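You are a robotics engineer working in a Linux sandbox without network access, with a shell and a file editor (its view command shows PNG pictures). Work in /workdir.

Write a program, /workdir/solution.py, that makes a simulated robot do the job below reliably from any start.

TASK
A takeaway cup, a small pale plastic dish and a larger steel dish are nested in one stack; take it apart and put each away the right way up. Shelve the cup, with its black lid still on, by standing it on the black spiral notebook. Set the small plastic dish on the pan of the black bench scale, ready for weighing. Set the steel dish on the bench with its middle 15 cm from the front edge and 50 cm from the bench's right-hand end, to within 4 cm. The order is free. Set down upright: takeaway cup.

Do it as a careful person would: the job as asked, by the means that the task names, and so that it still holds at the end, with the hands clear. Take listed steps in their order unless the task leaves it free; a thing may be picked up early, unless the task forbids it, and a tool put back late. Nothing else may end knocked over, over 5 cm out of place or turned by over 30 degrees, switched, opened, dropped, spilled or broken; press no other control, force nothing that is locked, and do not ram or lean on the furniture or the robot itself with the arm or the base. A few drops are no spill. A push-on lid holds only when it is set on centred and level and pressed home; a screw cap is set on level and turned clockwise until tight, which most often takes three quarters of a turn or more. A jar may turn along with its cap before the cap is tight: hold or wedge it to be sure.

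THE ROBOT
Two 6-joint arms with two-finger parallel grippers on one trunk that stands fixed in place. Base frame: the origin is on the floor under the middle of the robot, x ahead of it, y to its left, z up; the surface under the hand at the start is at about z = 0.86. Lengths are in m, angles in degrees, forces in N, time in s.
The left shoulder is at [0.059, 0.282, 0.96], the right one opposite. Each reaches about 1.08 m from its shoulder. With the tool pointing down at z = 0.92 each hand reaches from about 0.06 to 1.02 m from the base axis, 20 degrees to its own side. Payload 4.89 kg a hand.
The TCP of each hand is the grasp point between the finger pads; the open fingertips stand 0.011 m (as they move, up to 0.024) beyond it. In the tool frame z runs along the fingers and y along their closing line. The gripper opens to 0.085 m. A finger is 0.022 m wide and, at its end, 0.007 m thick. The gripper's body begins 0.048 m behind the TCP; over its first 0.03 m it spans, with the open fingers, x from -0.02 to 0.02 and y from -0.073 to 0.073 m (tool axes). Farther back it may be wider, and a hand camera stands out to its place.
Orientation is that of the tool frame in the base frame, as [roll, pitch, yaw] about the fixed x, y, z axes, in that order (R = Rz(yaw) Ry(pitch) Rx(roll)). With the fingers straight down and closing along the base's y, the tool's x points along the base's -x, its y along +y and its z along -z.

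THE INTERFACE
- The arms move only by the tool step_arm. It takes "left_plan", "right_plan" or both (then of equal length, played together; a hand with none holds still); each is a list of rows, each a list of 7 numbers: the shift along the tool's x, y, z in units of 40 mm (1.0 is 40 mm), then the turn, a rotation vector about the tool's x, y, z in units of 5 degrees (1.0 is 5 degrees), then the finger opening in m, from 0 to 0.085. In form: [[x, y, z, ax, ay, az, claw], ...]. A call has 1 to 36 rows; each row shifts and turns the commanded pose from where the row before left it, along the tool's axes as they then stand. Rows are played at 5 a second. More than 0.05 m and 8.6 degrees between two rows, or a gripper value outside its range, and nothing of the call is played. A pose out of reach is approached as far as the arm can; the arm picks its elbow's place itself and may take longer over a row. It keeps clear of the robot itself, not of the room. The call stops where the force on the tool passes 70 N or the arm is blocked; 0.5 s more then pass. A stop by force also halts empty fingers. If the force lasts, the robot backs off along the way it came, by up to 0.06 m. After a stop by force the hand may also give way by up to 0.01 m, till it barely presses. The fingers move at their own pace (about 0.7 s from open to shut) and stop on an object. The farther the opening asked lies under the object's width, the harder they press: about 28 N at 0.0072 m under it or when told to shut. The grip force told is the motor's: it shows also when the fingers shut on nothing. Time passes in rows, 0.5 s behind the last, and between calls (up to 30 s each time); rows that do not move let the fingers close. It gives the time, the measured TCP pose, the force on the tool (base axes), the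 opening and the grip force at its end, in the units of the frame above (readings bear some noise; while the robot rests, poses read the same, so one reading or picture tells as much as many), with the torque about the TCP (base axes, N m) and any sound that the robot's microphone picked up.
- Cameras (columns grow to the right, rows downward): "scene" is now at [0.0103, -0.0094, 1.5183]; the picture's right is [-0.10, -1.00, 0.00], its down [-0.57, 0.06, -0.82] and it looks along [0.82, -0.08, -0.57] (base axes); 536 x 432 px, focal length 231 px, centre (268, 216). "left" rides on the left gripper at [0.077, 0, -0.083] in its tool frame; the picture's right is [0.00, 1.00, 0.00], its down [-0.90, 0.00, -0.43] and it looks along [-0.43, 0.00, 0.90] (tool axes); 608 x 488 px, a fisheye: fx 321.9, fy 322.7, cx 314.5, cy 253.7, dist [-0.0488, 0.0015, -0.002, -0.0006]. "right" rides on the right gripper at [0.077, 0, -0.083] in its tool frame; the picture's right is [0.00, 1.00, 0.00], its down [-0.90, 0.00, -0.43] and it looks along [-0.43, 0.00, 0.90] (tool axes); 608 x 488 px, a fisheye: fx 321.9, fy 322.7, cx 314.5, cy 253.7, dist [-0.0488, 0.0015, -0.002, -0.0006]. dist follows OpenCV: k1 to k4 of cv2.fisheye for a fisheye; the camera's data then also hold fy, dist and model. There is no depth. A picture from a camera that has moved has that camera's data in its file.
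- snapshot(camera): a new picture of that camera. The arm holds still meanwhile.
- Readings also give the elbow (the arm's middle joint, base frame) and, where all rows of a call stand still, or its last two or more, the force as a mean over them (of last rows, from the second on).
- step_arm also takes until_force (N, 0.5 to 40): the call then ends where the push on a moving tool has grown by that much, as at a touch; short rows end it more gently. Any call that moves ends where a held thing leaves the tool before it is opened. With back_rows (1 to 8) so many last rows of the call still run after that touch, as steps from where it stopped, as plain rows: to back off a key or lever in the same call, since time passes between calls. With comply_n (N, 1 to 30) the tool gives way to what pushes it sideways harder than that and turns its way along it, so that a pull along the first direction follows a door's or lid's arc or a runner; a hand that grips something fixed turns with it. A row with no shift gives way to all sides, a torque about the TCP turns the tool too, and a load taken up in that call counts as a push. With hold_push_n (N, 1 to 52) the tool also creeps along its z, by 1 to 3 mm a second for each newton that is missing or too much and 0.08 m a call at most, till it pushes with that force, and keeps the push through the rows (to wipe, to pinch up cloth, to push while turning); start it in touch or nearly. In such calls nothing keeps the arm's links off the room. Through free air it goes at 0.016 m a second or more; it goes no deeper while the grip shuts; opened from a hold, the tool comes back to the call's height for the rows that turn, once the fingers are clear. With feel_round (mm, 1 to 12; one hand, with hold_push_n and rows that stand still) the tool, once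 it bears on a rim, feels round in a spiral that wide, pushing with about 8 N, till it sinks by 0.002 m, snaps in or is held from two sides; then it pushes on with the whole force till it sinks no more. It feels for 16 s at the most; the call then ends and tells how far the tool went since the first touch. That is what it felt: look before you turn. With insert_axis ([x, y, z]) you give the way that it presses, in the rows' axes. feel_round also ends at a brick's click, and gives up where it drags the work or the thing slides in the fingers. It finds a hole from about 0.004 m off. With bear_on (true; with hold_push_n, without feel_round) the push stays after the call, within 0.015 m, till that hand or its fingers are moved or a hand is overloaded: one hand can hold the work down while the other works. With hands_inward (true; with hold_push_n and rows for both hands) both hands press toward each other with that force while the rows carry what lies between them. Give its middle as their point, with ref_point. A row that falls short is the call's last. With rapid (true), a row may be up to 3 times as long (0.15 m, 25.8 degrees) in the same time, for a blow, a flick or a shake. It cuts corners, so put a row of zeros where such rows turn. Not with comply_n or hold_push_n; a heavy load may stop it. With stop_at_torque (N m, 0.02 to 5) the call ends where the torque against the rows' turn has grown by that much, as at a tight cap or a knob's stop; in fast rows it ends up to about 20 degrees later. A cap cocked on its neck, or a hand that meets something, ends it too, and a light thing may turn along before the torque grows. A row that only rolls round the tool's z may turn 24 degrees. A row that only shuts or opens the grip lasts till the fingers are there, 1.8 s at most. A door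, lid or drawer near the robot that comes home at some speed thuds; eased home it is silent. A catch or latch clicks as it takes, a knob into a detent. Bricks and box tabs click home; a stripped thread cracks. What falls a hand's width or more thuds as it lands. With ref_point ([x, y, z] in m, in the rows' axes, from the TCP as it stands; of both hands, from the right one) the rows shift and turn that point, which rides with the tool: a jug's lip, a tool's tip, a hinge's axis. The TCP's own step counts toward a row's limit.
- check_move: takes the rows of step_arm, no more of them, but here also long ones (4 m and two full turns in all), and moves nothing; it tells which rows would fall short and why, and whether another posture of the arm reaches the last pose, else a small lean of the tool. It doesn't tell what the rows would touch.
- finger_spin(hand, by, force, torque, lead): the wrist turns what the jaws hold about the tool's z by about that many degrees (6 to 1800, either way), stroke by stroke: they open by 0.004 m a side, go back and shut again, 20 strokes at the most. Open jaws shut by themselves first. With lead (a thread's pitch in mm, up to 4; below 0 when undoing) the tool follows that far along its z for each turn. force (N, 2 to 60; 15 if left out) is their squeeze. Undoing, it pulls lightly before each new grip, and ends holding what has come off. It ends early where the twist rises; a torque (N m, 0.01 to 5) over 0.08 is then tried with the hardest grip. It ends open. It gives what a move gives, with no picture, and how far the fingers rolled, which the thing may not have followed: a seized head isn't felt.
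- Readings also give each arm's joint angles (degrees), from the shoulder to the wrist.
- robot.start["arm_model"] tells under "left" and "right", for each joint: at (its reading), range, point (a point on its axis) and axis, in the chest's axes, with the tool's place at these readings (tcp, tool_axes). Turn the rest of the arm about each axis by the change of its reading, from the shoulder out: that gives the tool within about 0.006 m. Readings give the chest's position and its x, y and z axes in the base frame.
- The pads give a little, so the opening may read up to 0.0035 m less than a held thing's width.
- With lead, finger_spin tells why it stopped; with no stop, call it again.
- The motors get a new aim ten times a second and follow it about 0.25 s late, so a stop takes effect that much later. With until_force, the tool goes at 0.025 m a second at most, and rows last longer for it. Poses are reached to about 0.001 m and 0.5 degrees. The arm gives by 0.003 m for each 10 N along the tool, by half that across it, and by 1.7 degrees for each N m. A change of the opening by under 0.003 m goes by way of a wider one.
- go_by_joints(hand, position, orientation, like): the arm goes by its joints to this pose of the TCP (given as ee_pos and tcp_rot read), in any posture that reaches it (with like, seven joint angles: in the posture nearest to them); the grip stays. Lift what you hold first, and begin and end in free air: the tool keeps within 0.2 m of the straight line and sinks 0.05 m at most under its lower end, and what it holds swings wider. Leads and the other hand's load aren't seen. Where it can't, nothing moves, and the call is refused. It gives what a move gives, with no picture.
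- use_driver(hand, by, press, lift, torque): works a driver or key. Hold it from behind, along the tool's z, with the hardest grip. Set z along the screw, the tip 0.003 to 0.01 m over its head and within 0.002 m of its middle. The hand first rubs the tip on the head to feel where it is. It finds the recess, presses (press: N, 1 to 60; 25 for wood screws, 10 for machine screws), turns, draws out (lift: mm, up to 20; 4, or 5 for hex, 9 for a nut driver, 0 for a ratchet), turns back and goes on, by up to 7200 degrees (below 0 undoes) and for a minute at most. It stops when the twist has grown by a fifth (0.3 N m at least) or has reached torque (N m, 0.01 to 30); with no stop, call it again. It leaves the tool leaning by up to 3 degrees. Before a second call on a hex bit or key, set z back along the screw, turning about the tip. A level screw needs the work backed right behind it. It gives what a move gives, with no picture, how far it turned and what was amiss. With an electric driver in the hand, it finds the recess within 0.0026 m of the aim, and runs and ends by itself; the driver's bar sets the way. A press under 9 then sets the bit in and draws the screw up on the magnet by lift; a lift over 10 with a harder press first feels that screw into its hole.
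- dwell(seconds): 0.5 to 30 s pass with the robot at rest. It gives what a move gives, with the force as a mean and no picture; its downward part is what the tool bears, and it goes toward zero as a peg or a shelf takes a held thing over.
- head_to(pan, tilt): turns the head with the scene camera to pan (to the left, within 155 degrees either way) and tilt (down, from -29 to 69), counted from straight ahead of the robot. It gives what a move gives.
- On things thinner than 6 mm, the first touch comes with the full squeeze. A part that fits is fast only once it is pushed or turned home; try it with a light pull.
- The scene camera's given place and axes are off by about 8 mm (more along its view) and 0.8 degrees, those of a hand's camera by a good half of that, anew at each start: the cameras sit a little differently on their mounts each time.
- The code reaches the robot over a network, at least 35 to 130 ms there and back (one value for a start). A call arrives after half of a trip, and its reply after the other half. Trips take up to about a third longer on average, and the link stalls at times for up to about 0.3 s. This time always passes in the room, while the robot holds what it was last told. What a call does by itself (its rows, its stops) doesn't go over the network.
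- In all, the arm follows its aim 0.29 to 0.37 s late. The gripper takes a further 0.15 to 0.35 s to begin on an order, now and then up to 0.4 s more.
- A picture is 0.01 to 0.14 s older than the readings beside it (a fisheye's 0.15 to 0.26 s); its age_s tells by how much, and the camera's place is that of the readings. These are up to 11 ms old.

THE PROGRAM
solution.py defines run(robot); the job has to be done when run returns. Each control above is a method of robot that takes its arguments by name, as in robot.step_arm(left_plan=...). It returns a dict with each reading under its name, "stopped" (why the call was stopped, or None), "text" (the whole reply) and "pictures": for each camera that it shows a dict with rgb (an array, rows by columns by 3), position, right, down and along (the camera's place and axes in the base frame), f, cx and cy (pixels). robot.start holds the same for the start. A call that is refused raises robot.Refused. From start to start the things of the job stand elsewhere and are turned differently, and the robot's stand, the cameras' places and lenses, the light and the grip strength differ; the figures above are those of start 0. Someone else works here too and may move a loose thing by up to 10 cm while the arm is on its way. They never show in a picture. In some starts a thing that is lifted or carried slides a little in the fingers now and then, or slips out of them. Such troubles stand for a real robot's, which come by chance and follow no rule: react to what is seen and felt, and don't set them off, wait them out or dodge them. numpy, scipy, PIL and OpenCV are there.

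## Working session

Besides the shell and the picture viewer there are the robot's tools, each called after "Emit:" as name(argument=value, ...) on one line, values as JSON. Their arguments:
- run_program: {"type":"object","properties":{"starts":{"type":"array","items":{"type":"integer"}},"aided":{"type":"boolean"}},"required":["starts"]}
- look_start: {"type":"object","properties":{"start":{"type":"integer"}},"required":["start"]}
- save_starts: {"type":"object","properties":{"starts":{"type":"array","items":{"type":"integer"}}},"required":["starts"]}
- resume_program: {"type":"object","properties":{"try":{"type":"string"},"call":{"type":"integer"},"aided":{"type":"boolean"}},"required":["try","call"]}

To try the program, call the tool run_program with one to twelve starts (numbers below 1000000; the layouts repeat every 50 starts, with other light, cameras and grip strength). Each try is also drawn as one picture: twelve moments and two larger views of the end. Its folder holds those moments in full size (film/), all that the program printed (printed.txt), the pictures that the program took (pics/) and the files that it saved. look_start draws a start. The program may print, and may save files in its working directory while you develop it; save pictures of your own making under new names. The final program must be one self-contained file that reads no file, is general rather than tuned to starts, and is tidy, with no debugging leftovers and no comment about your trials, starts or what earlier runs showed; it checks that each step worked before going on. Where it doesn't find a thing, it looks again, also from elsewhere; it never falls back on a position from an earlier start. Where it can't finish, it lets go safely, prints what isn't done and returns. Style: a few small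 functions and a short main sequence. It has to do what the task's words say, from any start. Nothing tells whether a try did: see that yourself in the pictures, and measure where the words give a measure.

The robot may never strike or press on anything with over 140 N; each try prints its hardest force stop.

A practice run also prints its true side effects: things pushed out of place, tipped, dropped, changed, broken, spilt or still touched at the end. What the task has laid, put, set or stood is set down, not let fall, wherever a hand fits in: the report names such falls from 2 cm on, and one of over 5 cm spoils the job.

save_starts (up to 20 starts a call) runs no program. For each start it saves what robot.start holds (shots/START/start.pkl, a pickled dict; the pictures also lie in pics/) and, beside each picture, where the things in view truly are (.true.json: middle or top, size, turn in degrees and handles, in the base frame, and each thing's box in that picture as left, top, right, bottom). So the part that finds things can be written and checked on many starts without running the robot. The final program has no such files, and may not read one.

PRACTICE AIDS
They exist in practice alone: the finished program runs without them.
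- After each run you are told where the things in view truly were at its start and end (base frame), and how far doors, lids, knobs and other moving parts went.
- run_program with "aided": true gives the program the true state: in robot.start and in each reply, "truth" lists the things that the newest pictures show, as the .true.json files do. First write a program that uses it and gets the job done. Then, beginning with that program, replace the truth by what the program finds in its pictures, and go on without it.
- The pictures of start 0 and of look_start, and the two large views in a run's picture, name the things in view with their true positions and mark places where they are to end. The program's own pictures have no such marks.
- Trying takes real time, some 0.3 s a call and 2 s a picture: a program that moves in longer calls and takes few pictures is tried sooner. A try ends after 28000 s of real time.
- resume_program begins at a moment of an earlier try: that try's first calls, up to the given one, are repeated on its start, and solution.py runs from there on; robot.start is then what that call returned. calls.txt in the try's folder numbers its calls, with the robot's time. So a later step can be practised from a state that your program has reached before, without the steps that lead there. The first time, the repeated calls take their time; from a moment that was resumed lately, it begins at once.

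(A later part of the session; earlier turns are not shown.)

```bash
cd /workdir; cat > tab.py <<'E'
import json,pickle,glob,sys,os
for s in sorted(int(x) for x in os.listdir('shots')):
    T={}
    for c in ['scene','left','right']:
        for t in json.load(open(f'shots/{s}/pics/000_{c}.true.json'))['things']: T[t['name']]=t
    st=pickle.load(open(f'shots/{s}/start.pkl','rb'))
    print(s, 'L',st['left_ee_pos'],'R',st['right_ee_pos'],st['right_tcp_rot'],st['chest position'],st['head pan, tilt'])
    for n in ['takeaway cup','lid','mint dish','steel parts dish','notebook','scale pan','lab bench top']:
        t=T.get(n)
        if t: print('    ',n,t.get('centre',t.get('top')),t['size'],t['yaw'],t.get('tilt'),t.get('foot_top_z'))
        else: print('    ',n,None, list(T))
E
python - <<'E'
import pickle
st=pickle.load(open('/workdir/shots/0/start.pkl','rb'))
for k,v in st.items():
    if k=='pictures':
        for c,p in v.items(): print(c,{a:(b if a!='rgb' else b.shape) for a,b in p.items()})
    else: print(repr(k),v)
E
python tab.py
```

```text
'stopped' None
'text' t: 0.0
left_ee_pos: [0.5127, 0.2819, 1.2296]
left_tcp_rot: [-180.0, 0.0, 180.0]
left_wrist_force: [0.3, 0.0, 0.1]
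left_ft_torque: [0.06, 0.02, 0.0]
left_width: 0.0855
left_gripper_force: 0.0
left_joint angles: [0.5, -3.8, 0.0, 80.9, 77.1, 90.0, 0.5]
left_elbow: [0.0338, 0.4124, 1.3852]
right_ee_pos: [0.5127, -0.282, 1.2294]
right_tcp_rot: [180.0, 0.0, 180.0]
right_wrist_force: [0.1, -0.3, 0.3]
right_ft_torque: [0.0, 0.0, 0.01]
right_width: 0.0852
right_gripper_force: 0.0
right_joint angles: [0.5, -3.8, 0.0, 80.9, 77.1, 90.0, 0.5]
right_elbow: [0.0342, -0.4126, 1.3834]
chest position: [0.0, 0.0002, 0.9601]
chest axes: [[1.0, 0.0, 0.0], [0.0, 1.0, 0.0], [0.0, 0.0, 1.0]]
head pan, tilt: [-5.6, 34.8]
't' 0.0
'left_ee_pos' [0.5127, 0.2819, 1.2296]
'left_tcp_rot' [-180.0, 0.0, 180.0]
'left_wrist_force' [0.3, 0.0, 0.1]
'left_ft_torque' [0.06, 0.02, 0.0]
'left_width' 0.0855
'left_gripper_force' 0.0
'left_joint angles' [0.5, -3.8, 0.0, 80.9, 77.1, 90.0, 0.5]
'left_elbow' [0.0338, 0.4124, 1.3852]
'right_ee_pos' [0.5127, -0.282, 1.2294]
'right_tcp_rot' [180.0, 0.0, 180.0]
'right_wrist_force' [0.1, -0.3, 0.3]
'right_ft_torque' [0.0, 0.0, 0.01]
'right_width' 0.0852
'right_gripper_force' 0.0
'right_joint angles' [0.5, -3.8, 0.0, 80.9, 77.1, 90.0, 0.5]
'right_elbow' [0.0342, -0.4126, 1.3834]
'chest position' [0.0, 0.0002, 0.9601]
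'chest axes' [[1.0, 0.0, 0.0], [0.0, 1.0, 0.0], [0.0, 0.0, 1.0]]
'head pan, tilt' [-5.6, 34.8]
scene {'position': array([ 0.0103, -0.0094,  1.5183]), 'right': array([-0.0975, -0.9952,  0.    ]), 'down': array([-0.5676,  0.0556, -0.8214]), 'along': array([ 0.8175, -0.0801, -0.5703]), 'f': 230.6, 'cx': 268.0, 'cy': 216.0, 'age_s': 0.019, 'rgb': (432, 536, 3)}
right {'position': array([ 0.4361, -0.2823,  1.3127]), 'right': array([ 0.0014,  1.    , -0.0013]), 'down': array([ 9.024e-01, -7.000e-04,  4.309e-01]), 'along': array([ 0.4309, -0.0018, -0.9024]), 'f': 321.9, 'cx': 314.5, 'cy': 253.7, 'fy': 322.7, 'dist': array([-0.0488,  0.0015, -0.002 , -0.0006]), 'model': 'fisheye', 'age_s': 0.231, 'rgb': (488, 608, 3)}
left {'position': array([0.4362, 0.2824, 1.3118]), 'right': array([ 0.0014,  1.    , -0.0014]), 'down': array([ 9.022e-01, -7.000e-04,  4.313e-01]), 'along': array([ 0.4313, -0.002 , -0.9022]), 'f': 321.9, 'cx': 314.5, 'cy': 253.7, 'fy': 322.7, 'dist': array([-0.0488,  0.0015, -0.002 , -0.0006]), 'model': 'fisheye', 'age_s': 0.232, 'rgb': (488, 608, 3)}
'arm_model' {'left': {'at': [0.5, -3.8, 0.0, 80.91, 77.11, 90.0, 0.5], 'range': [[-170.0, 170.0], [-95.0, 112.0], [0.0, 0.0], [2.0, 164.0], [-66.0, 273.0], [-170.0, 170.0], [-175.0, 175.0]], 'point': [[0.06, 0.42, 0.0], [0.0588, 0.282, 0.0], [0.0588, 0.282, 0.0], [0.0318, 0.4132, 0.4241], [0.4138, 0.4099, 0.5116], [0.4127, 0.2829, 0.5116], [0.5127, 0.282, 0.4116]], 'axis': [[0.0, 0.0, -1.0], [0.0088, 1.0, 0.0], [0.0, 0.0, 0.0], [0.0088, 1.0, 0.0], [-0.0088, -1.0, 0.0], [1.0, -0.0088, 0.0002], [-0.0002, 0.0, 1.0]], 'slides': [False, False, False, False, False, False, False], 'tcp': [0.5128, 0.282, 0.2695], 'tool_axes': [[-1.0, 0.0, -0.0002], [0.0, 1.0, 0.0], [0.0002, 0.0, -1.0]]}, 'right': {'at': [0.51, -3.8, 0.0, 80.9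, 77.1, 90.0, 0.51], 'range': [[-170.0, 170.0], [-95.0, 112.0], [0.0, 0.0], [2.0, 164.0], [-66.0, 273.0], [-170.0, 170.0], [-175.0, 175.0]], 'point': [[0.06, -0.42, 0.0], [0.0588, -0.282, 0.0], [0.0588, -0.282, 0.0], [0.0318, -0.4133, 0.4241], [0.4139, -0.4099, 0.5115], [0.4128, -0.2829, 0.5115], [0.5128, -0.282, 0.4115]], 'axis': [[0.0, 0.0, 1.0], [-0.0089, 1.0, 0.0], [0.0, 0.0, 0.0], [-0.0089, 1.0, 0.0], [0.0089, -1.0, 0.0], [-1.0, -0.0089, 0.0], [0.0, 0.0, -1.0]], 'slides': [False, False, False, False, False, False, False], 'tcp': [0.5128, -0.282, 0.2695], 'tool_axes': [[-1.0, 0.0, 0.0], [0.0, 1.0, 0.0], [0.0, 0.0, -1.0]]}}
0 L [0.5127, 0.2819, 1.2296] R [0.5127, -0.282, 1.2294] [180.0, 0.0, 180.0] [0.0, 0.0002, 0.9601] [-5.6, 34.8]
     takeaway cup [0.4, -0.12, 0.915] [0.072, 0.07, 0.073] -90.0 0 [0.878, 0.951]
     lid [0.402, -0.12, 0.955] [0.08, 0.083, 0.016] -90.0 0 [0.946, 0.963]
     mint dish [0.4, -0.12, 0.885] [0.1, 0.1, 0.022] -90.0 0 [0.874, 0.896]
     steel parts dish [0.4, -0.12, 0.881] [0.15, 0.146, 0.042] -90.0 0 [0.86, 0.902]
     notebook [0.816, -0.264, 1.392] [0.155, 0.21, 0.013] -115.0 0 [1.386, 1.399]
     scale pan [0.755, 0.14, 0.889] [0.116, 0.116] -90.0 None None
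     lab bench top [0.4, 0.35, 0.86] [1.2, 0.26] -90.0 None None
1 L [0.5126, 0.2821, 1.2296] R [0.5122, -0.2821, 1.2292] [180.0, 0.0, -180.0] [0.0, -0.0002, 0.96] [7.8, 40.3]
     takeaway cup [0.4, -0.17, 0.915] [0.072, 0.07, 0.073] -90.0 0 [0.878, 0.951]
     lid [0.402, -0.17, 0.955] [0.08, 0.083, 0.016] -90.0 0 [0.946, 0.963]
     mint dish [0.4, -0.17, 0.885] [0.1, 0.1, 0.022] -90.0 0 [0.874, 0.896]
     steel parts dish [0.4, -0.17, 0.881] [0.15, 0.146, 0.042] -90.0 0 [0.86, 0.902]
     notebook [0.81, -0.36, 1.392] [0.155, 0.21, 0.013] -28.0 0 [1.386, 1.399]
     scale pan [0.755, 0.09, 0.889] [0.116, 0.116] -90.0 None None
     lab bench top [0.4, 0.3, 0.86] [1.2, 0.26] -90.0 None None
2 L [0.5123, 0.2819, 1.2295] R [0.5126, -0.2819, 1.2296] [180.0, 0.0, -180.0] [0.0001, 0.0001, 0.96] [-18.3, 34.6]
     takeaway cup [0.4, -0.12, 0.915] [0.072, 0.07, 0.073] -90.0 0 [0.878, 0.951]
     lid [0.402, -0.12, 0.955] [0.08, 0.083, 0.016] -90.0 0 [0.946, 0.963]
     mint dish [0.4, -0.12, 0.885] [0.1, 0.1, 0.022] -90.0 0 [0.874, 0.896]
     steel parts dish [0.4, -0.12, 0.881] [0.15, 0.146, 0.042] -90.0 0 [0.86, 0.902]
     notebook [0.778, -0.143, 1.392] [0.155, 0.21, 0.013] 84.0 0 [1.386, 1.399]
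     scale pan [0.755, 0.14, 0.889] [0.116, 0.116] -90.0 None None
     lab bench top [0.4, 0.35, 0.86] [1.2, 0.26] -90.0 None None
3 L [0.5127, 0.282, 1.2296] R [0.5128, -0.2822, 1.2295] [180.0, 0.0, -180.0] [0.0001, -0.0002, 0.96] [11.2, 38.4]
     takeaway cup [0.45, -0.17, 0.915] [0.072, 0.07, 0.073] -90.0 0 [0.878, 0.951]
     lid [0.452, -0.17, 0.955] [0.08, 0.083, 0.016] -90.0 0 [0.946, 0.963]
     mint dish [0.45, -0.17, 0.885] [0.1, 0.1, 0.022] -90.0 0 [0.874, 0.896]
     steel parts dish [0.45, -0.17, 0.881] [0.15, 0.146, 0.042] -90.0 0 [0.86, 0.902]
     notebook [0.856, -0.275, 1.392] [0.155, 0.21, 0.013] 53.0 0 [1.386, 1.399]
     scale pan [0.805, 0.09, 0.889] [0.116, 0.116] -90.0 None None
     lab bench top [0.45, 0.3, 0.86] [1.2, 0.26] -90.0 None None
4 L [0.5128, 0.282, 1.2295] R [0.5128, -0.282, 1.2294] [180.0, 0.0, -180.0] [-0.0, -0.0001, 0.9601] [-3.9, 33.0]
     takeaway cup [0.45, -0.12, 0.915] [0.072, 0.07, 0.073] -90.0 0 [0.878, 0.951]
     lid [0.452, -0.12, 0.955] [0.08, 0.083, 0.016] -90.0 0 [0.946, 0.963]
     mint dish [0.45, -0.12, 0.885] [0.1, 0.1, 0.022] -90.0 0 [0.874, 0.896]
     steel parts dish [0.45, -0.12, 0.881] [0.15, 0.146, 0.042] -90.0 0 [0.86, 0.902]
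     notebook [0.869, -0.152, 1.392] [0.155, 0.21, 0.013] -72.0 0 [1.386, 1.399]
     scale pan [0.805, 0.14, 0.889] [0.116, 0.116] -90.0 None None
     lab bench top [0.45, 0.35, 0.86] [1.2, 0.26] -90.0 None None
5 L [0.5129, 0.2822, 1.2296] R [0.513, -0.282, 1.2297] [-180.0, 0.0, 180.0] [0.0001, 0.0001, 0.9599] [4.1, 33.4]
     takeaway cup [0.5, -0.02, 0.915] [0.072, 0.07, 0.073] -90.0 0 [0.878, 0.951]
     lid [0.502, -0.02, 0.955] [0.08, 0.083, 0.016] -90.0 0 [0.946, 0.963]
     mint dish [0.5, -0.02, 0.885] [0.1, 0.1, 0.022] -90.0 0 [0.874, 0.896]
     steel parts dish [0.5, -0.02, 0.881] [0.15, 0.146, 0.042] -90.0 0 [0.86, 0.902]
     notebook [0.854, -0.23, 1.392] [0.155, 0.21, 0.013] -78.0 0 [1.386, 1.399]
     scale pan [0.855, 0.24, 0.889] [0.116, 0.116] -90.0 None None
     lab bench top [0.5, 0.45, 0.86] [1.2, 0.26] -90.0 None None
6 L [0.5124, 0.282, 1.2295] R [0.5127, -0.282, 1.2295] [180.0, 0.0, 180.0] [-0.0001, -0.0001, 0.96] [-10.3, 36.7]
     takeaway cup [0.35, -0.12, 0.915] [0.072, 0.07, 0.073] -90.0 0 [0.878, 0.951]
     lid [0.352, -0.12, 0.955] [0.08, 0.083, 0.016] -90.0 0 [0.946, 0.963]
     mint dish [0.35, -0.12, 0.885] [0.1, 0.1, 0.022] -90.0 0 [0.874, 0.896]
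     steel parts dish [0.35, -0.12, 0.881] [0.15, 0.146, 0.042] -90.0 0 [0.86, 0.902]
     notebook [0.72, -0.242, 1.392] [0.155, 0.21, 0.013] 111.0 0 [1.386, 1.399]
     scale pan [0.705, 0.14, 0.889] [0.116, 0.116] -90.0 None None
     lab bench top [0.35, 0.35, 0.86] [1.2, 0.26] -90.0 None None
7 L [0.5128, 0.2819, 1.2295] R [0.5126, -0.2817, 1.2293] [180.0, 0.0, -180.0] [0.0001, -0.0001, 0.9601] [-9.5, 37.6]
     takeaway cup [0.35, -0.07, 0.915] [0.072, 0.07, 0.073] -90.0 0 [0.878, 0.951]
     lid None ['takeaway cup', 'notebook', 'mint dish', 'scale pan', 'steel parts dish', 'lab bench top', '220 ohm resistor strip', 'bottom second small parts cabinet drawer', '330 ohm resistor strip', 'bottom third small parts cabinet drawer', 'cell test button', 'tester spring contact', 'flux remover bottle trigger', 'rechargeable aa cell', 'scale power button']
     mint dish [0.35, -0.07, 0.885] [0.1, 0.1, 0.022] -90.0 0 [0.874, 0.896]
     steel parts dish [0.35, -0.07, 0.881] [0.15, 0.146, 0.042] -90.0 0 [0.86, 0.902]
     notebook [0.721, -0.199, 1.392] [0.155, 0.21, 0.013] -114.0 0 [1.386, 1.399]
     scale pan [0.705, 0.19, 0.889] [0.116, 0.116] -90.0 None None
     lab bench top [0.35, 0.4, 0.86] [1.2, 0.26] -90.0 None None
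8 L [0.5128, 0.2818, 1.2293] R [0.5127, -0.2819, 1.2295] [-180.0, 0.0, -180.0] [0.0001, 0.0001, 0.9599] [-17.0, 37.1]
     takeaway cup [0.35, -0.12, 0.915] [0.072, 0.07, 0.073] -90.0 0 [0.878, 0.951]
     lid [0.352, -0.12, 0.955] [0.08, 0.083, 0.016] -90.0 0 [0.946, 0.963]
     mint dish [0.35, -0.12, 0.885] [0.1, 0.1, 0.022] -90.0 0 [0.874, 0.896]
     steel parts dish [0.35, -0.12, 0.881] [0.15, 0.146, 0.042] -90.0 0 [0.86, 0.902]
     notebook [0.758, -0.32, 1.392] [0.155, 0.21, 0.013] -76.0 0 [1.386, 1.399]
     scale pan [0.705, 0.14, 0.889] [0.116, 0.116] -90.0 None None
     lab bench top [0.35, 0.35, 0.86] [1.2, 0.26] -90.0 None None
9 L [0.5127, 0.282, 1.2294] R [0.5129, -0.282, 1.2296] [-180.0, 0.0, 180.0] [0.0, -0.0001, 0.96] [3.5, 36.1]
     takeaway cup [0.4, -0.12, 0.915] [0.072, 0.07, 0.073] -90.0 0 [0.878, 0.951]
     lid [0.402, -0.12, 0.955] [0.08, 0.083, 0.016] -90.0 0 [0.946, 0.963]
     mint dish [0.4, -0.12, 0.885] [0.1, 0.1, 0.022] -90.0 0 [0.874, 0.896]
     steel parts dish [0.4, -0.12, 0.881] [0.15, 0.146, 0.042] -90.0 0 [0.86, 0.902]
     notebook [0.833, -0.154, 1.392] [0.155, 0.21, 0.013] 158.0 0 [1.386, 1.399]
     scale pan [0.755, 0.14, 0.889] [0.116, 0.116] -90.0 None None
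     lab bench top [0.4, 0.35, 0.86] [1.2, 0.26] -90.0 None None
10 L [0.5127, 0.2822, 1.2298] R [0.5128, -0.282, 1.2297] [-180.0, 0.0, 180.0] [-0.0, 0.0002, 0.9603] [-13.5, 34.8]
     takeaway cup [0.4, -0.07, 0.915] [0.072, 0.07, 0.073] -90.0 0 [0.878, 0.951]
     lid [0.402, -0.07, 0.955] [0.08, 0.083, 0.016] -90.0 0 [0.946, 0.963]
     mint dish [0.4, -0.07, 0.885] [0.1, 0.1, 0.022] -90.0 0 [0.874, 0.896]
     steel parts dish [0.4, -0.07, 0.881] [0.15, 0.146, 0.042] -90.0 0 [0.86, 0.902]
     notebook [0.749, -0.23, 1.392] [0.155, 0.21, 0.013] 1.0 0 [1.386, 1.399]
     scale pan [0.755, 0.19, 0.889] [0.116, 0.116] -90.0 None None
     lab bench top [0.4, 0.4, 0.86] [1.2, 0.26] -90.0 None None
11 L [0.5128, 0.2818, 1.2296] R [0.5129, -0.2819, 1.2294] [180.0, 0.0, 180.0] [0.0, 0.0, 0.9602] [-13.2, 31.1]
     takeaway cup [0.45, -0.12, 0.915] [0.072, 0.07, 0.073] -90.0 0 [0.878, 0.951]
     lid [0.452, -0.12, 0.955] [0.08, 0.083, 0.016] -90.0 0 [0.946, 0.963]
     mint dish [0.45, -0.12, 0.885] [0.1, 0.1, 0.022] -90.0 0 [0.874, 0.896]
     steel parts dish [0.45, -0.12, 0.881] [0.15, 0.146, 0.042] -90.0 0 [0.86, 0.902]
     notebook [0.833, -0.23, 1.392] [0.155, 0.21, 0.013] 76.0 0 [1.386, 1.399]
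     scale pan [0.805, 0.14, 0.889] [0.116, 0.116] -90.0 None None
     lab bench top [0.45, 0.35, 0.86] [1.2, 0.26] -90.0 None None
12 L [0.5126, 0.2818, 1.2296] R [0.5127, -0.282, 1.2294] [-180.0, 0.0, 180.0] [0.0001, 0.0002, 0.96] [8.7, 36.0]
     takeaway cup [0.45, -0.07, 0.915] [0.072, 0.07, 0.073] -90.0 0 [0.878, 0.951]
     lid [0.452, -0.07, 0.955] [0.08, 0.083, 0.016] -90.0 0 [0.946, 0.963]
     mint dish [0.45, -0.07, 0.885] [0.1, 0.1, 0.022] -90.0 0 [0.874, 0.896]
     steel parts dish [0.45, -0.07, 0.881] [0.15, 0.146, 0.042] -90.0 0 [0.86, 0.902]
     notebook [0.833, -0.098, 1.392] [0.155, 0.21, 0.013] 82.0 0 [1.386, 1.399]
     scale pan [0.805, 0.19, 0.889] [0.116, 0.116] -90.0 None None
     lab bench top [0.45, 0.4, 0.86] [1.2, 0.26] -90.0 None None
13 L [0.5128, 0.2821, 1.2294] R [0.5129, -0.282, 1.2295] [-180.0, 0.0, 180.0] [-0.0, -0.0002, 0.9602] [-5.1, 36.6]
     takeaway cup [0.35, -0.07, 0.915] [0.072, 0.07, 0.073] -90.0 0 [0.878, 0.951]
     lid None ['takeaway cup', 'notebook', 'mint dish', 'scale pan', 'steel parts dish', 'lab bench top', '220 ohm resistor strip', 'bottom second small parts cabinet drawer', '330 ohm resistor strip', 'bottom third small parts cabinet drawer', 'cell test button', 'flux remover bottle trigger', 'rechargeable aa cell', 'scale power button', 'cell tester']
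     mint dish [0.35, -0.07, 0.885] [0.1, 0.1, 0.022] -90.0 0 [0.874, 0.896]
     steel parts dish [0.35, -0.07, 0.881] [0.15, 0.146, 0.042] -90.0 0 [0.86, 0.902]
     notebook [0.763, -0.209, 1.392] [0.155, 0.21, 0.013] 77.0 0 [1.386, 1.399]
     scale pan [0.705, 0.19, 0.889] [0.116, 0.116] -90.0 None None
     lab bench top [0.35, 0.4, 0.86] [1.2, 0.26] -90.0 None None
14 L [0.5127, 0.2818, 1.2295] R [0.5125, -0.2818, 1.2294] [180.0, 0.0, 180.0] [-0.0001, 0.0, 0.9602] [-4.0, 35.1]
     takeaway cup [0.4, -0.07, 0.915] [0.072, 0.07, 0.073] -90.0 0 [0.878, 0.951]
     lid [0.402, -0.07, 0.955] [0.08, 0.083, 0.016] -90.0 0 [0.946, 0.963]
     mint dish [0.4, -0.07, 0.885] [0.1, 0.1, 0.022] -90.0 0 [0.874, 0.896]
     steel parts dish [0.4, -0.07, 0.881] [0.15, 0.146, 0.042] -90.0 0 [0.86, 0.902]
     notebook [0.831, -0.138, 1.392] [0.155, 0.21, 0.013] 147.0 0 [1.386, 1.399]
     scale pan [0.755, 0.19, 0.889] [0.116, 0.116] -90.0 None None
     lab bench top [0.4, 0.4, 0.86] [1.2, 0.26] -90.0 None None
15 L [0.5124, 0.282, 1.2294] R [0.5128, -0.2819, 1.2294] [-180.0, 0.0, 180.0] [0.0001, -0.0002, 0.9599] [-12.5, 32.3]
     takeaway cup [0.45, -0.07, 0.915] [0.072, 0.07, 0.073] -90.0 0 [0.878, 0.951]
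     lid [0.452, -0.07, 0.955] [0.08, 0.083, 0.016] -90.0 0 [0.946, 0.963]
     mint dish [0.45, -0.07, 0.885] [0.1, 0.1, 0.022] -90.0 0 [0.874, 0.896]
     steel parts dish [0.45, -0.07, 0.881] [0.15, 0.146, 0.042] -90.0 0 [0.86, 0.902]
     notebook [0.796, -0.195, 1.392] [0.155, 0.21, 0.013] 5.0 0 [1.386, 1.399]
     scale pan [0.805, 0.19, 0.889] [0.116, 0.116] -90.0 None None
     lab bench top [0.45, 0.4, 0.86] [1.2, 0.26] -90.0 None None
16 L [0.5126, 0.282, 1.229] R [0.5125, -0.2821, 1.2294] [180.0, 0.0, -180.0] [-0.0, 0.0, 0.96] [-12.1, 36.8]
     takeaway cup [0.35, -0.12, 0.915] [0.072, 0.07, 0.073] -90.0 0 [0.878, 0.951]
     lid [0.352, -0.12, 0.955] [0.08, 0.083, 0.016] -90.0 0 [0.946, 0.963]
     mint dish [0.35, -0.12, 0.885] [0.1, 0.1, 0.022] -90.0 0 [0.874, 0.896]
     steel parts dish [0.35, -0.12, 0.881] [0.15, 0.146, 0.042] -90.0 0 [0.86, 0.902]
     notebook [0.741, -0.325, 1.392] [0.155, 0.21, 0.013] 175.0 0 [1.386, 1.399]
     scale pan [0.705, 0.14, 0.889] [0.116, 0.116] -90.0 None None
     lab bench top [0.35, 0.35, 0.86] [1.2, 0.26] -90.0 None None
17 L [0.5127, 0.282, 1.2294] R [0.5128, -0.2818, 1.2294] [180.0, 0.0, 180.0] [-0.0001, 0.0, 0.9601] [0.5, 36.3]
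     takeaway cup [0.4, -0.07, 0.915] [0.072, 0.07, 0.073] -90.0 0 [0.878, 0.951]
     lid [0.402, -0.07, 0.955] [0.08, 0.083, 0.016] -90.0 0 [0.946, 0.963]
     mint dish [0.4, -0.07, 0.885] [0.1, 0.1, 0.022] -90.0 0 [0.874, 0.896]
     steel parts dish [0.4, -0.07, 0.881] [0.15, 0.146, 0.042] -90.0 0 [0.86, 0.902]
     notebook [0.842, -0.219, 1.392] [0.155, 0.21, 0.013] 97.0 0 [1.386, 1.399]
     scale pan [0.755, 0.19, 0.889] [0.116, 0.116] -90.0 None None
     lab bench top [0.4, 0.4, 0.86] [1.2, 0.26] -90.0 None None
18 L [0.5129, 0.2819, 1.2294] R [0.5126, -0.2821, 1.2295] [180.0, 0.0, -180.0] [-0.0, 0.0002, 0.9599] [-3.2, 35.6]
     takeaway cup [0.4, -0.12, 0.915] [0.072, 0.07, 0.073] -90.0 0 [0.878, 0.951]
     lid [0.402, -0.12, 0.955] [0.08, 0.083, 0.016] -90.0 0 [0.946, 0.963]
     mint dish [0.4, -0.12, 0.885] [0.1, 0.1, 0.022] -90.0 0 [0.874, 0.896]
     steel parts dish [0.4, -0.12, 0.881] [0.15, 0.146, 0.042] -90.0 0 [0.86, 0.902]
     notebook [0.843, -0.263, 1.392] [0.155, 0.21, 0.013] 86.0 0 [1.386, 1.399]
     scale pan [0.755, 0.14, 0.889] [0.116, 0.116] -90.0 None None
     lab bench top [0.4, 0.35, 0.86] [1.2, 0.26] -90.0 None None
19 L [0.5126, 0.2821, 1.2295] R [0.5126, -0.2821, 1.2296] [-180.0, 0.0, 180.0] [-0.0002, -0.0, 0.9598] [-17.5, 35.6]
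     takeaway cup [0.35, -0.12, 0.915] [0.072, 0.07, 0.073] -90.0 0 [0.878, 0.951]
     lid [0.352, -0.12, 0.955] [0.08, 0.083, 0.016] -90.0 0 [0.946, 0.963]
     mint dish [0.35, -0.12, 0.885] [0.1, 0.1, 0.022] -90.0 0 [0.874, 0.896]
     steel parts dish [0.35, -0.12, 0.881] [0.15, 0.146, 0.042] -90.0 0 [0.86, 0.902]
     notebook [0.814, -0.216, 1.392] [0.155, 0.21, 0.013] 90.0 0 [1.386, 1.399]
     scale pan [0.705, 0.14, 0.889] [0.116, 0.116] -90.0 None None
     lab bench top [0.35, 0.35, 0.86] [1.2, 0.26] -90.0 None None
20 L [0.5125, 0.282, 1.2291] R [0.5124, -0.2821, 1.2293] [180.0, 0.0, -180.0] [0.0002, 0.0001, 0.96] [-13.1, 37.5]
     takeaway cup [0.35, -0.12, 0.915] [0.072, 0.07, 0.073] -90.0 0 [0.878, 0.951]
     lid [0.352, -0.12, 0.955] [0.08, 0.083, 0.016] -90.0 0 [0.946, 0.963]
     mint dish [0.35, -0.12, 0.885] [0.1, 0.1, 0.022] -90.0 0 [0.874, 0.896]
     steel parts dish [0.35, -0.12, 0.881] [0.15, 0.146, 0.042] -90.0 0 [0.86, 0.902]
     notebook [0.75, -0.35, 1.392] [0.155, 0.21, 0.013] -100.0 0 [1.386, 1.399]
     scale pan [0.705, 0.14, 0.889] [0.116, 0.116] -90.0 None None
     lab bench top [0.35, 0.35, 0.86] [1.2, 0.26] -90.0 None None
21 L [0.5127, 0.2821, 1.2296] R [0.5127, -0.282, 1.2296] [-180.0, 0.0, 180.0] [-0.0001, 0.0, 0.9599] [-13.7, 34.7]
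     takeaway cup [0.4, -0.12, 0.915] [0.072, 0.07, 0.073] -90.0 0 [0.878, 0.951]
     lid [0.402, -0.12, 0.955] [0.08, 0.083, 0.016] -90.0 0 [0.946, 0.963]
     mint dish [0.4, -0.12, 0.885] [0.1, 0.1, 0.022] -90.0 0 [0.874, 0.896]
     steel parts dish [0.4, -0.12, 0.881] [0.15, 0.146, 0.042] -90.0 0 [0.86, 0.902]
     notebook [0.785, -0.277, 1.392] [0.155, 0.21, 0.013] -90.0 0 [1.386, 1.399]
     scale pan [0.755, 0.14, 0.889] [0.116, 0.116] -90.0 None None
     lab bench top [0.4, 0.35, 0.86] [1.2, 0.26] -90.0 None None
22 L [0.5126, 0.2819, 1.2295] R [0.5123, -0.2821, 1.2293] [180.0, 0.0, 180.0] [0.0001, -0.0001, 0.9601] [-10.6, 33.5]
     takeaway cup [0.45, -0.12, 0.915] [0.072, 0.07, 0.073] -90.0 0 [0.878, 0.951]
     lid [0.452, -0.12, 0.955] [0.08, 0.083, 0.016] -90.0 0 [0.946, 0.963]
     mint dish [0.45, -0.12, 0.885] [0.1, 0.1, 0.022] -90.0 0 [0.874, 0.896]
     steel parts dish [0.45, -0.12, 0.881] [0.15, 0.146, 0.042] -90.0 0 [0.86, 0.902]
     notebook [0.888, -0.195, 1.392] [0.155, 0.21, 0.013] 143.0 0 [1.386, 1.399]
     scale pan [0.805, 0.14, 0.889] [0.116, 0.116] -90.0 None None
     lab bench top [0.45, 0.35, 0.86] [1.2, 0.26] -90.0 None None
23 L [0.5125, 0.2819, 1.2296] R [0.5128, -0.2822, 1.2294] [180.0, 0.0, -180.0] [-0.0001, 0.0, 0.9602] [-12.0, 37.2]
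     takeaway cup [0.35, -0.12, 0.915] [0.072, 0.07, 0.073] -90.0 0 [0.878, 0.951]
     lid [0.352, -0.12, 0.955] [0.08, 0.083, 0.016] -90.0 0 [0.946, 0.963]
     mint dish [0.35, -0.12, 0.885] [0.1, 0.1, 0.022] -90.0 0 [0.874, 0.896]
     steel parts dish [0.35, -0.12, 0.881] [0.15, 0.146, 0.042] -90.0 0 [0.86, 0.902]
     notebook [0.791, -0.268, 1.392] [0.155, 0.21, 0.013] -130.0 0 [1.386, 1.399]
     scale pan [0.705, 0.14, 0.889] [0.116, 0.116] -90.0 None None
     lab bench top [0.35, 0.35, 0.86] [1.2, 0.26] -90.0 None None
24 L [0.5126, 0.282, 1.2295] R [0.5126, -0.282, 1.2295] [180.0, 0.0, -180.0] [0.0001, 0.0, 0.9601] [-7.6, 34.5]
     takeaway cup [0.45, -0.12, 0.915] [0.072, 0.07, 0.073] -90.0 0 [0.878, 0.951]
     lid [0.452, -0.12, 0.955] [0.08, 0.083, 0.016] -90.0 0 [0.946, 0.963]
     mint dish [0.45, -0.12, 0.885] [0.1, 0.1, 0.022] -90.0 0 [0.874, 0.896]
     steel parts dish [0.45, -0.12, 0.881] [0.15, 0.146, 0.042] -90.0 0 [0.86, 0.902]
     notebook [0.8, -0.206, 1.392] [0.155, 0.21, 0.013] 170.0 0 [1.386, 1.399]
     scale pan [0.805, 0.14, 0.889] [0.116, 0.116] -90.0 None None
     lab bench top [0.45, 0.35, 0.86] [1.2, 0.26] -90.0 None None
25 L [0.5125, 0.2819, 1.2295] R [0.5126, -0.2819, 1.2297] [180.0, 0.0, 180.0] [-0.0, 0.0001, 0.96] [-1.5, 38.4]
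     takeaway cup [0.35, -0.12, 0.915] [0.072, 0.07, 0.073] -90.0 0 [0.878, 0.951]
     lid [0.352, -0.12, 0.955] [0.08, 0.083, 0.016] -90.0 0 [0.946, 0.963]
     mint dish [0.35, -0.12, 0.885] [0.1, 0.1, 0.022] -90.0 0 [0.874, 0.896]
     steel parts dish [0.35, -0.12, 0.881] [0.15, 0.146, 0.042] -90.0 0 [0.86, 0.902]
     notebook [0.8, -0.204, 1.392] [0.155, 0.21, 0.013] -139.0 0 [1.386, 1.399]
     scale pan [0.705, 0.14, 0.889] [0.116, 0.116] -90.0 None None
     lab bench top [0.35, 0.35, 0.86] [1.2, 0.26] -90.0 None None
26 L [0.5126, 0.2819, 1.2295] R [0.5127, -0.2821, 1.2294] [-180.0, 0.0, -180.0] [-0.0001, -0.0001, 0.9601] [12.8, 40.3]
     takeaway cup [0.4, -0.17, 0.915] [0.072, 0.07, 0.073] -90.0 0 [0.878, 0.951]
     lid [0.402, -0.17, 0.955] [0.08, 0.083, 0.016] -90.0 0 [0.946, 0.963]
     mint dish [0.4, -0.17, 0.885] [0.1, 0.1, 0.022] -90.0 0 [0.874, 0.896]
     steel parts dish [0.4, -0.17, 0.881] [0.15, 0.146, 0.042] -90.0 0 [0.86, 0.902]
     notebook [0.81, -0.284, 1.392] [0.155, 0.21, 0.013] 7.0 0 [1.386, 1.399]
     scale pan [0.755, 0.09, 0.889] [0.116, 0.116] -90.0 None None
     lab bench top [0.4, 0.3, 0.86] [1.2, 0.26] -90.0 None None
27 L [0.5127, 0.282, 1.2294] R [0.5127, -0.2822, 1.2294] [180.0, 0.0, 180.0] [-0.0, 0.0, 0.9601] [12.4, 38.8]
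     takeaway cup [0.4, -0.17, 0.915] [0.072, 0.07, 0.073] -90.0 0 [0.878, 0.951]
     lid [0.402, -0.17, 0.955] [0.08, 0.083, 0.016] -90.0 0 [0.946, 0.963]
     mint dish [0.4, -0.17, 0.885] [0.1, 0.1, 0.022] -90.0 0 [0.874, 0.896]
     steel parts dish [0.4, -0.17, 0.881] [0.15, 0.146, 0.042] -90.0 0 [0.86, 0.902]
     notebook [0.793, -0.239, 1.392] [0.155, 0.21, 0.013] 116.0 0 [1.386, 1.399]
     scale pan [0.755, 0.09, 0.889] [0.116, 0.116] -90.0 None None
     lab bench top [0.4, 0.3, 0.86] [1.2, 0.26] -90.0 None None
28 L [0.5126, 0.282, 1.2295] R [0.5124, -0.2818, 1.2291] [-180.0, 0.0, -180.0] [0.0001, 0.0001, 0.96] [-10.4, 35.2]
     takeaway cup [0.4, -0.12, 0.915] [0.072, 0.07, 0.073] -90.0 0 [0.878, 0.951]
     lid [0.402, -0.12, 0.955] [0.08, 0.083, 0.016] -90.0 0 [0.946, 0.963]
     mint dish [0.4, -0.12, 0.885] [0.1, 0.1, 0.022] -90.0 0 [0.874, 0.896]
     steel parts dish [0.4, -0.12, 0.881] [0.15, 0.146, 0.042] -90.0 0 [0.86, 0.902]
     notebook [0.802, -0.157, 1.392] [0.155, 0.21, 0.013] -39.0 0 [1.386, 1.399]
     scale pan [0.755, 0.14, 0.889] [0.116, 0.116] -90.0 None None
     lab bench top [0.4, 0.35, 0.86] [1.2, 0.26] -90.0 None None
29 L [0.5128, 0.2821, 1.2295] R [0.5127, -0.2821, 1.2296] [180.0, 0.0, 180.0] [0.0001, -0.0, 0.9602] [-9.6, 34.1]
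     takeaway cup [0.4, -0.12, 0.915] [0.072, 0.07, 0.073] -90.0 0 [0.878, 0.951]
     lid [0.402, -0.12, 0.955] [0.08, 0.083, 0.016] -90.0 0 [0.946, 0.963]
     mint dish [0.4, -0.12, 0.885] [0.1, 0.1, 0.022] -90.0 0 [0.874, 0.896]
     steel parts dish [0.4, -0.12, 0.881] [0.15, 0.146, 0.042] -90.0 0 [0.86, 0.902]
     notebook [0.831, -0.256, 1.392] [0.155, 0.21, 0.013] 14.0 0 [1.386, 1.399]
     scale pan [0.755, 0.14, 0.889] [0.116, 0.116] -90.0 None None
     lab bench top [0.4, 0.35, 0.86] [1.2, 0.26] -90.0 None None
30 L [0.5125, 0.282, 1.2293] R [0.5129, -0.2818, 1.2295] [180.0, 0.0, -180.0] [-0.0001, 0.0, 0.9601] [2.7, 36.7]
     takeaway cup [0.4, -0.07, 0.915] [0.072, 0.07, 0.073] -90.0 0 [0.878, 0.951]
     lid [0.402, -0.07, 0.955] [0.08, 0.083, 0.016] -90.0 0 [0.946, 0.963]
     mint dish [0.4, -0.07, 0.885] [0.1, 0.1, 0.022] -90.0 0 [0.874, 0.896]
     steel parts dish [0.4, -0.07, 0.881] [0.15, 0.146, 0.042] -90.0 0 [0.86, 0.902]
     notebook [0.823, -0.087, 1.392] [0.155, 0.21, 0.013] 55.0 0 [1.386, 1.399]
     scale pan [0.755, 0.19, 0.889] [0.116, 0.116] -90.0 None None
     lab bench top [0.4, 0.4, 0.86] [1.2, 0.26] -90.0 None None
31 L [0.5126, 0.2821, 1.2295] R [0.5128, -0.2819, 1.2294] [180.0, 0.0, 180.0] [0.0001, -0.0001, 0.9601] [-1.0, 38.9]
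     takeaway cup [0.35, -0.07, 0.915] [0.072, 0.07, 0.073] -90.0 0 [0.878, 0.951]
     lid None ['takeaway cup', 'notebook', 'mint dish', 'scale pan', 'steel parts dish', 'lab bench top', '220 ohm resistor strip', 'bottom second small parts cabinet drawer', '330 ohm resistor strip', 'bottom third small parts cabinet drawer', 'cell test button', 'tester spring contact', 'flux remover bottle trigger', 'rechargeable aa cell', 'scale power button']
     mint dish [0.35, -0.07, 0.885] [0.1, 0.1, 0.022] -90.0 0 [0.874, 0.896]
     steel parts dish [0.35, -0.07, 0.881] [0.15, 0.146, 0.042] -90.0 0 [0.86, 0.902]
     notebook [0.74, -0.209, 1.392] [0.155, 0.21, 0.013] 116.0 0 [1.386, 1.399]
     scale pan [0.705, 0.19, 0.889] [0.116, 0.116] -90.0 None None
     lab bench top [0.35, 0.4, 0.86] [1.2, 0.26] -90.0 None None
32 L [0.5125, 0.2821, 1.2295] R [0.5126, -0.2821, 1.2294] [-180.0, 0.0, 180.0] [-0.0, -0.0001, 0.9599] [6.0, 35.4]
     takeaway cup [0.45, 0.03, 0.915] [0.072, 0.07, 0.073] -90.0 0 [0.878, 0.951]
     lid [0.452, 0.03, 0.955] [0.08, 0.083, 0.016] -90.0 0 [0.946, 0.963]
     mint dish [0.45, 0.03, 0.885] [0.1, 0.1, 0.022] -90.0 0 [0.874, 0.896]
     steel parts dish [0.45, 0.03, 0.881] [0.15, 0.146, 0.042] -90.0 0 [0.86, 0.902]
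     notebook [0.811, -0.103, 1.392] [0.155, 0.21, 0.013] 129.0 0 [1.386, 1.399]
     scale pan [0.805, 0.29, 0.889] [0.116, 0.116] -90.0 None None
     lab bench top [0.45, 0.5, 0.86] [1.2, 0.26] -90.0 None None
33 L [0.5124, 0.2819, 1.2295] R [0.5125, -0.282, 1.2293] [180.0, 0.0, -180.0] [-0.0, -0.0001, 0.9599] [-17.2, 33.8]
     takeaway cup [0.4, -0.12, 0.915] [0.072, 0.07, 0.073] -90.0 0 [0.878, 0.951]
     lid [0.402, -0.12, 0.955] [0.08, 0.083, 0.016] -90.0 0 [0.946, 0.963]
     mint dish [0.4, -0.12, 0.885] [0.1, 0.1, 0.022] -90.0 0 [0.874, 0.896]
     steel parts dish [0.4, -0.12, 0.881] [0.15, 0.146, 0.042] -90.0 0 [0.86, 0.902]
     notebook [0.809, -0.317, 1.392] [0.155, 0.21, 0.013] -151.0 0 [1.386, 1.399]
     scale pan [0.755, 0.14, 0.889] [0.116, 0.116] -90.0 None None
     lab bench top [0.4, 0.35, 0.86] [1.2, 0.26] -90.0 None None
34 L [0.5128, 0.2819, 1.2296] R [0.5128, -0.2822, 1.2295] [180.0, 0.0, 180.0] [0.0001, 0.0, 0.96] [-11.0, 35.5]
     takeaway cup [0.35, -0.12, 0.915] [0.072, 0.07, 0.073] -90.0 0 [0.878, 0.951]
     lid [0.352, -0.12, 0.955] [0.08, 0.083, 0.016] -90.0 0 [0.946, 0.963]
     mint dish [0.35, -0.12, 0.885] [0.1, 0.1, 0.022] -90.0 0 [0.874, 0.896]
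     steel parts dish [0.35, -0.12, 0.881] [0.15, 0.146, 0.042] -90.0 0 [0.86, 0.902]
     notebook [0.806, -0.245, 1.392] [0.155, 0.21, 0.013] -81.0 0 [1.386, 1.399]
     scale pan [0.705, 0.14, 0.889] [0.116, 0.116] -90.0 None None
     lab bench top [0.35, 0.35, 0.86] [1.2, 0.26] -90.0 None None
```

```bash
cd /workdir; mkdir -p v; cat > mont.py <<'E'
import cv2,numpy as np,sys
def mont(files,cols,scale=1.0,out='v/m.png',crop=None):
    ims=[cv2.imread(f) if isinstance(f,str) else f for f in files]
    if crop: ims=[i[crop[1]:crop[3],crop[0]:crop[2]] for i in ims]
    ims=[cv2.resize(i,None,fx=scale,fy=scale,interpolation=cv2.INTER_CUBIC if scale>1 else cv2.INTER_AREA) for i in ims]
    h=max(i.shape[0] for i in ims);w=max(i.shape[1] for i in ims)
    rows=(len(ims)+cols-1)//cols
    M=np.zeros((h*rows,w*cols,3),np.uint8)
    for k,i in enumerate(ims): M[k//cols*h:k//cols*h+i.shape[0],k%cols*w:k%cols*w+i.shape[1]]=i
    cv2.imwrite(out,M)
if __name__=='__main__':
    mont(sys.argv[4:],int(sys.argv[2]),float(sys.argv[3]),sys.argv[1])
E
python mont.py v/a.png 1 3 shots/0/pics/000_scene.png
python mont.py v/b.png 1 2.5 shots/0/pics/000_right.png
python mont.py v/c.png 3 1 shots/{1,2,3,5,6,7,20,32,22}/pics/000_scene.png
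```

```text
(no output)
```

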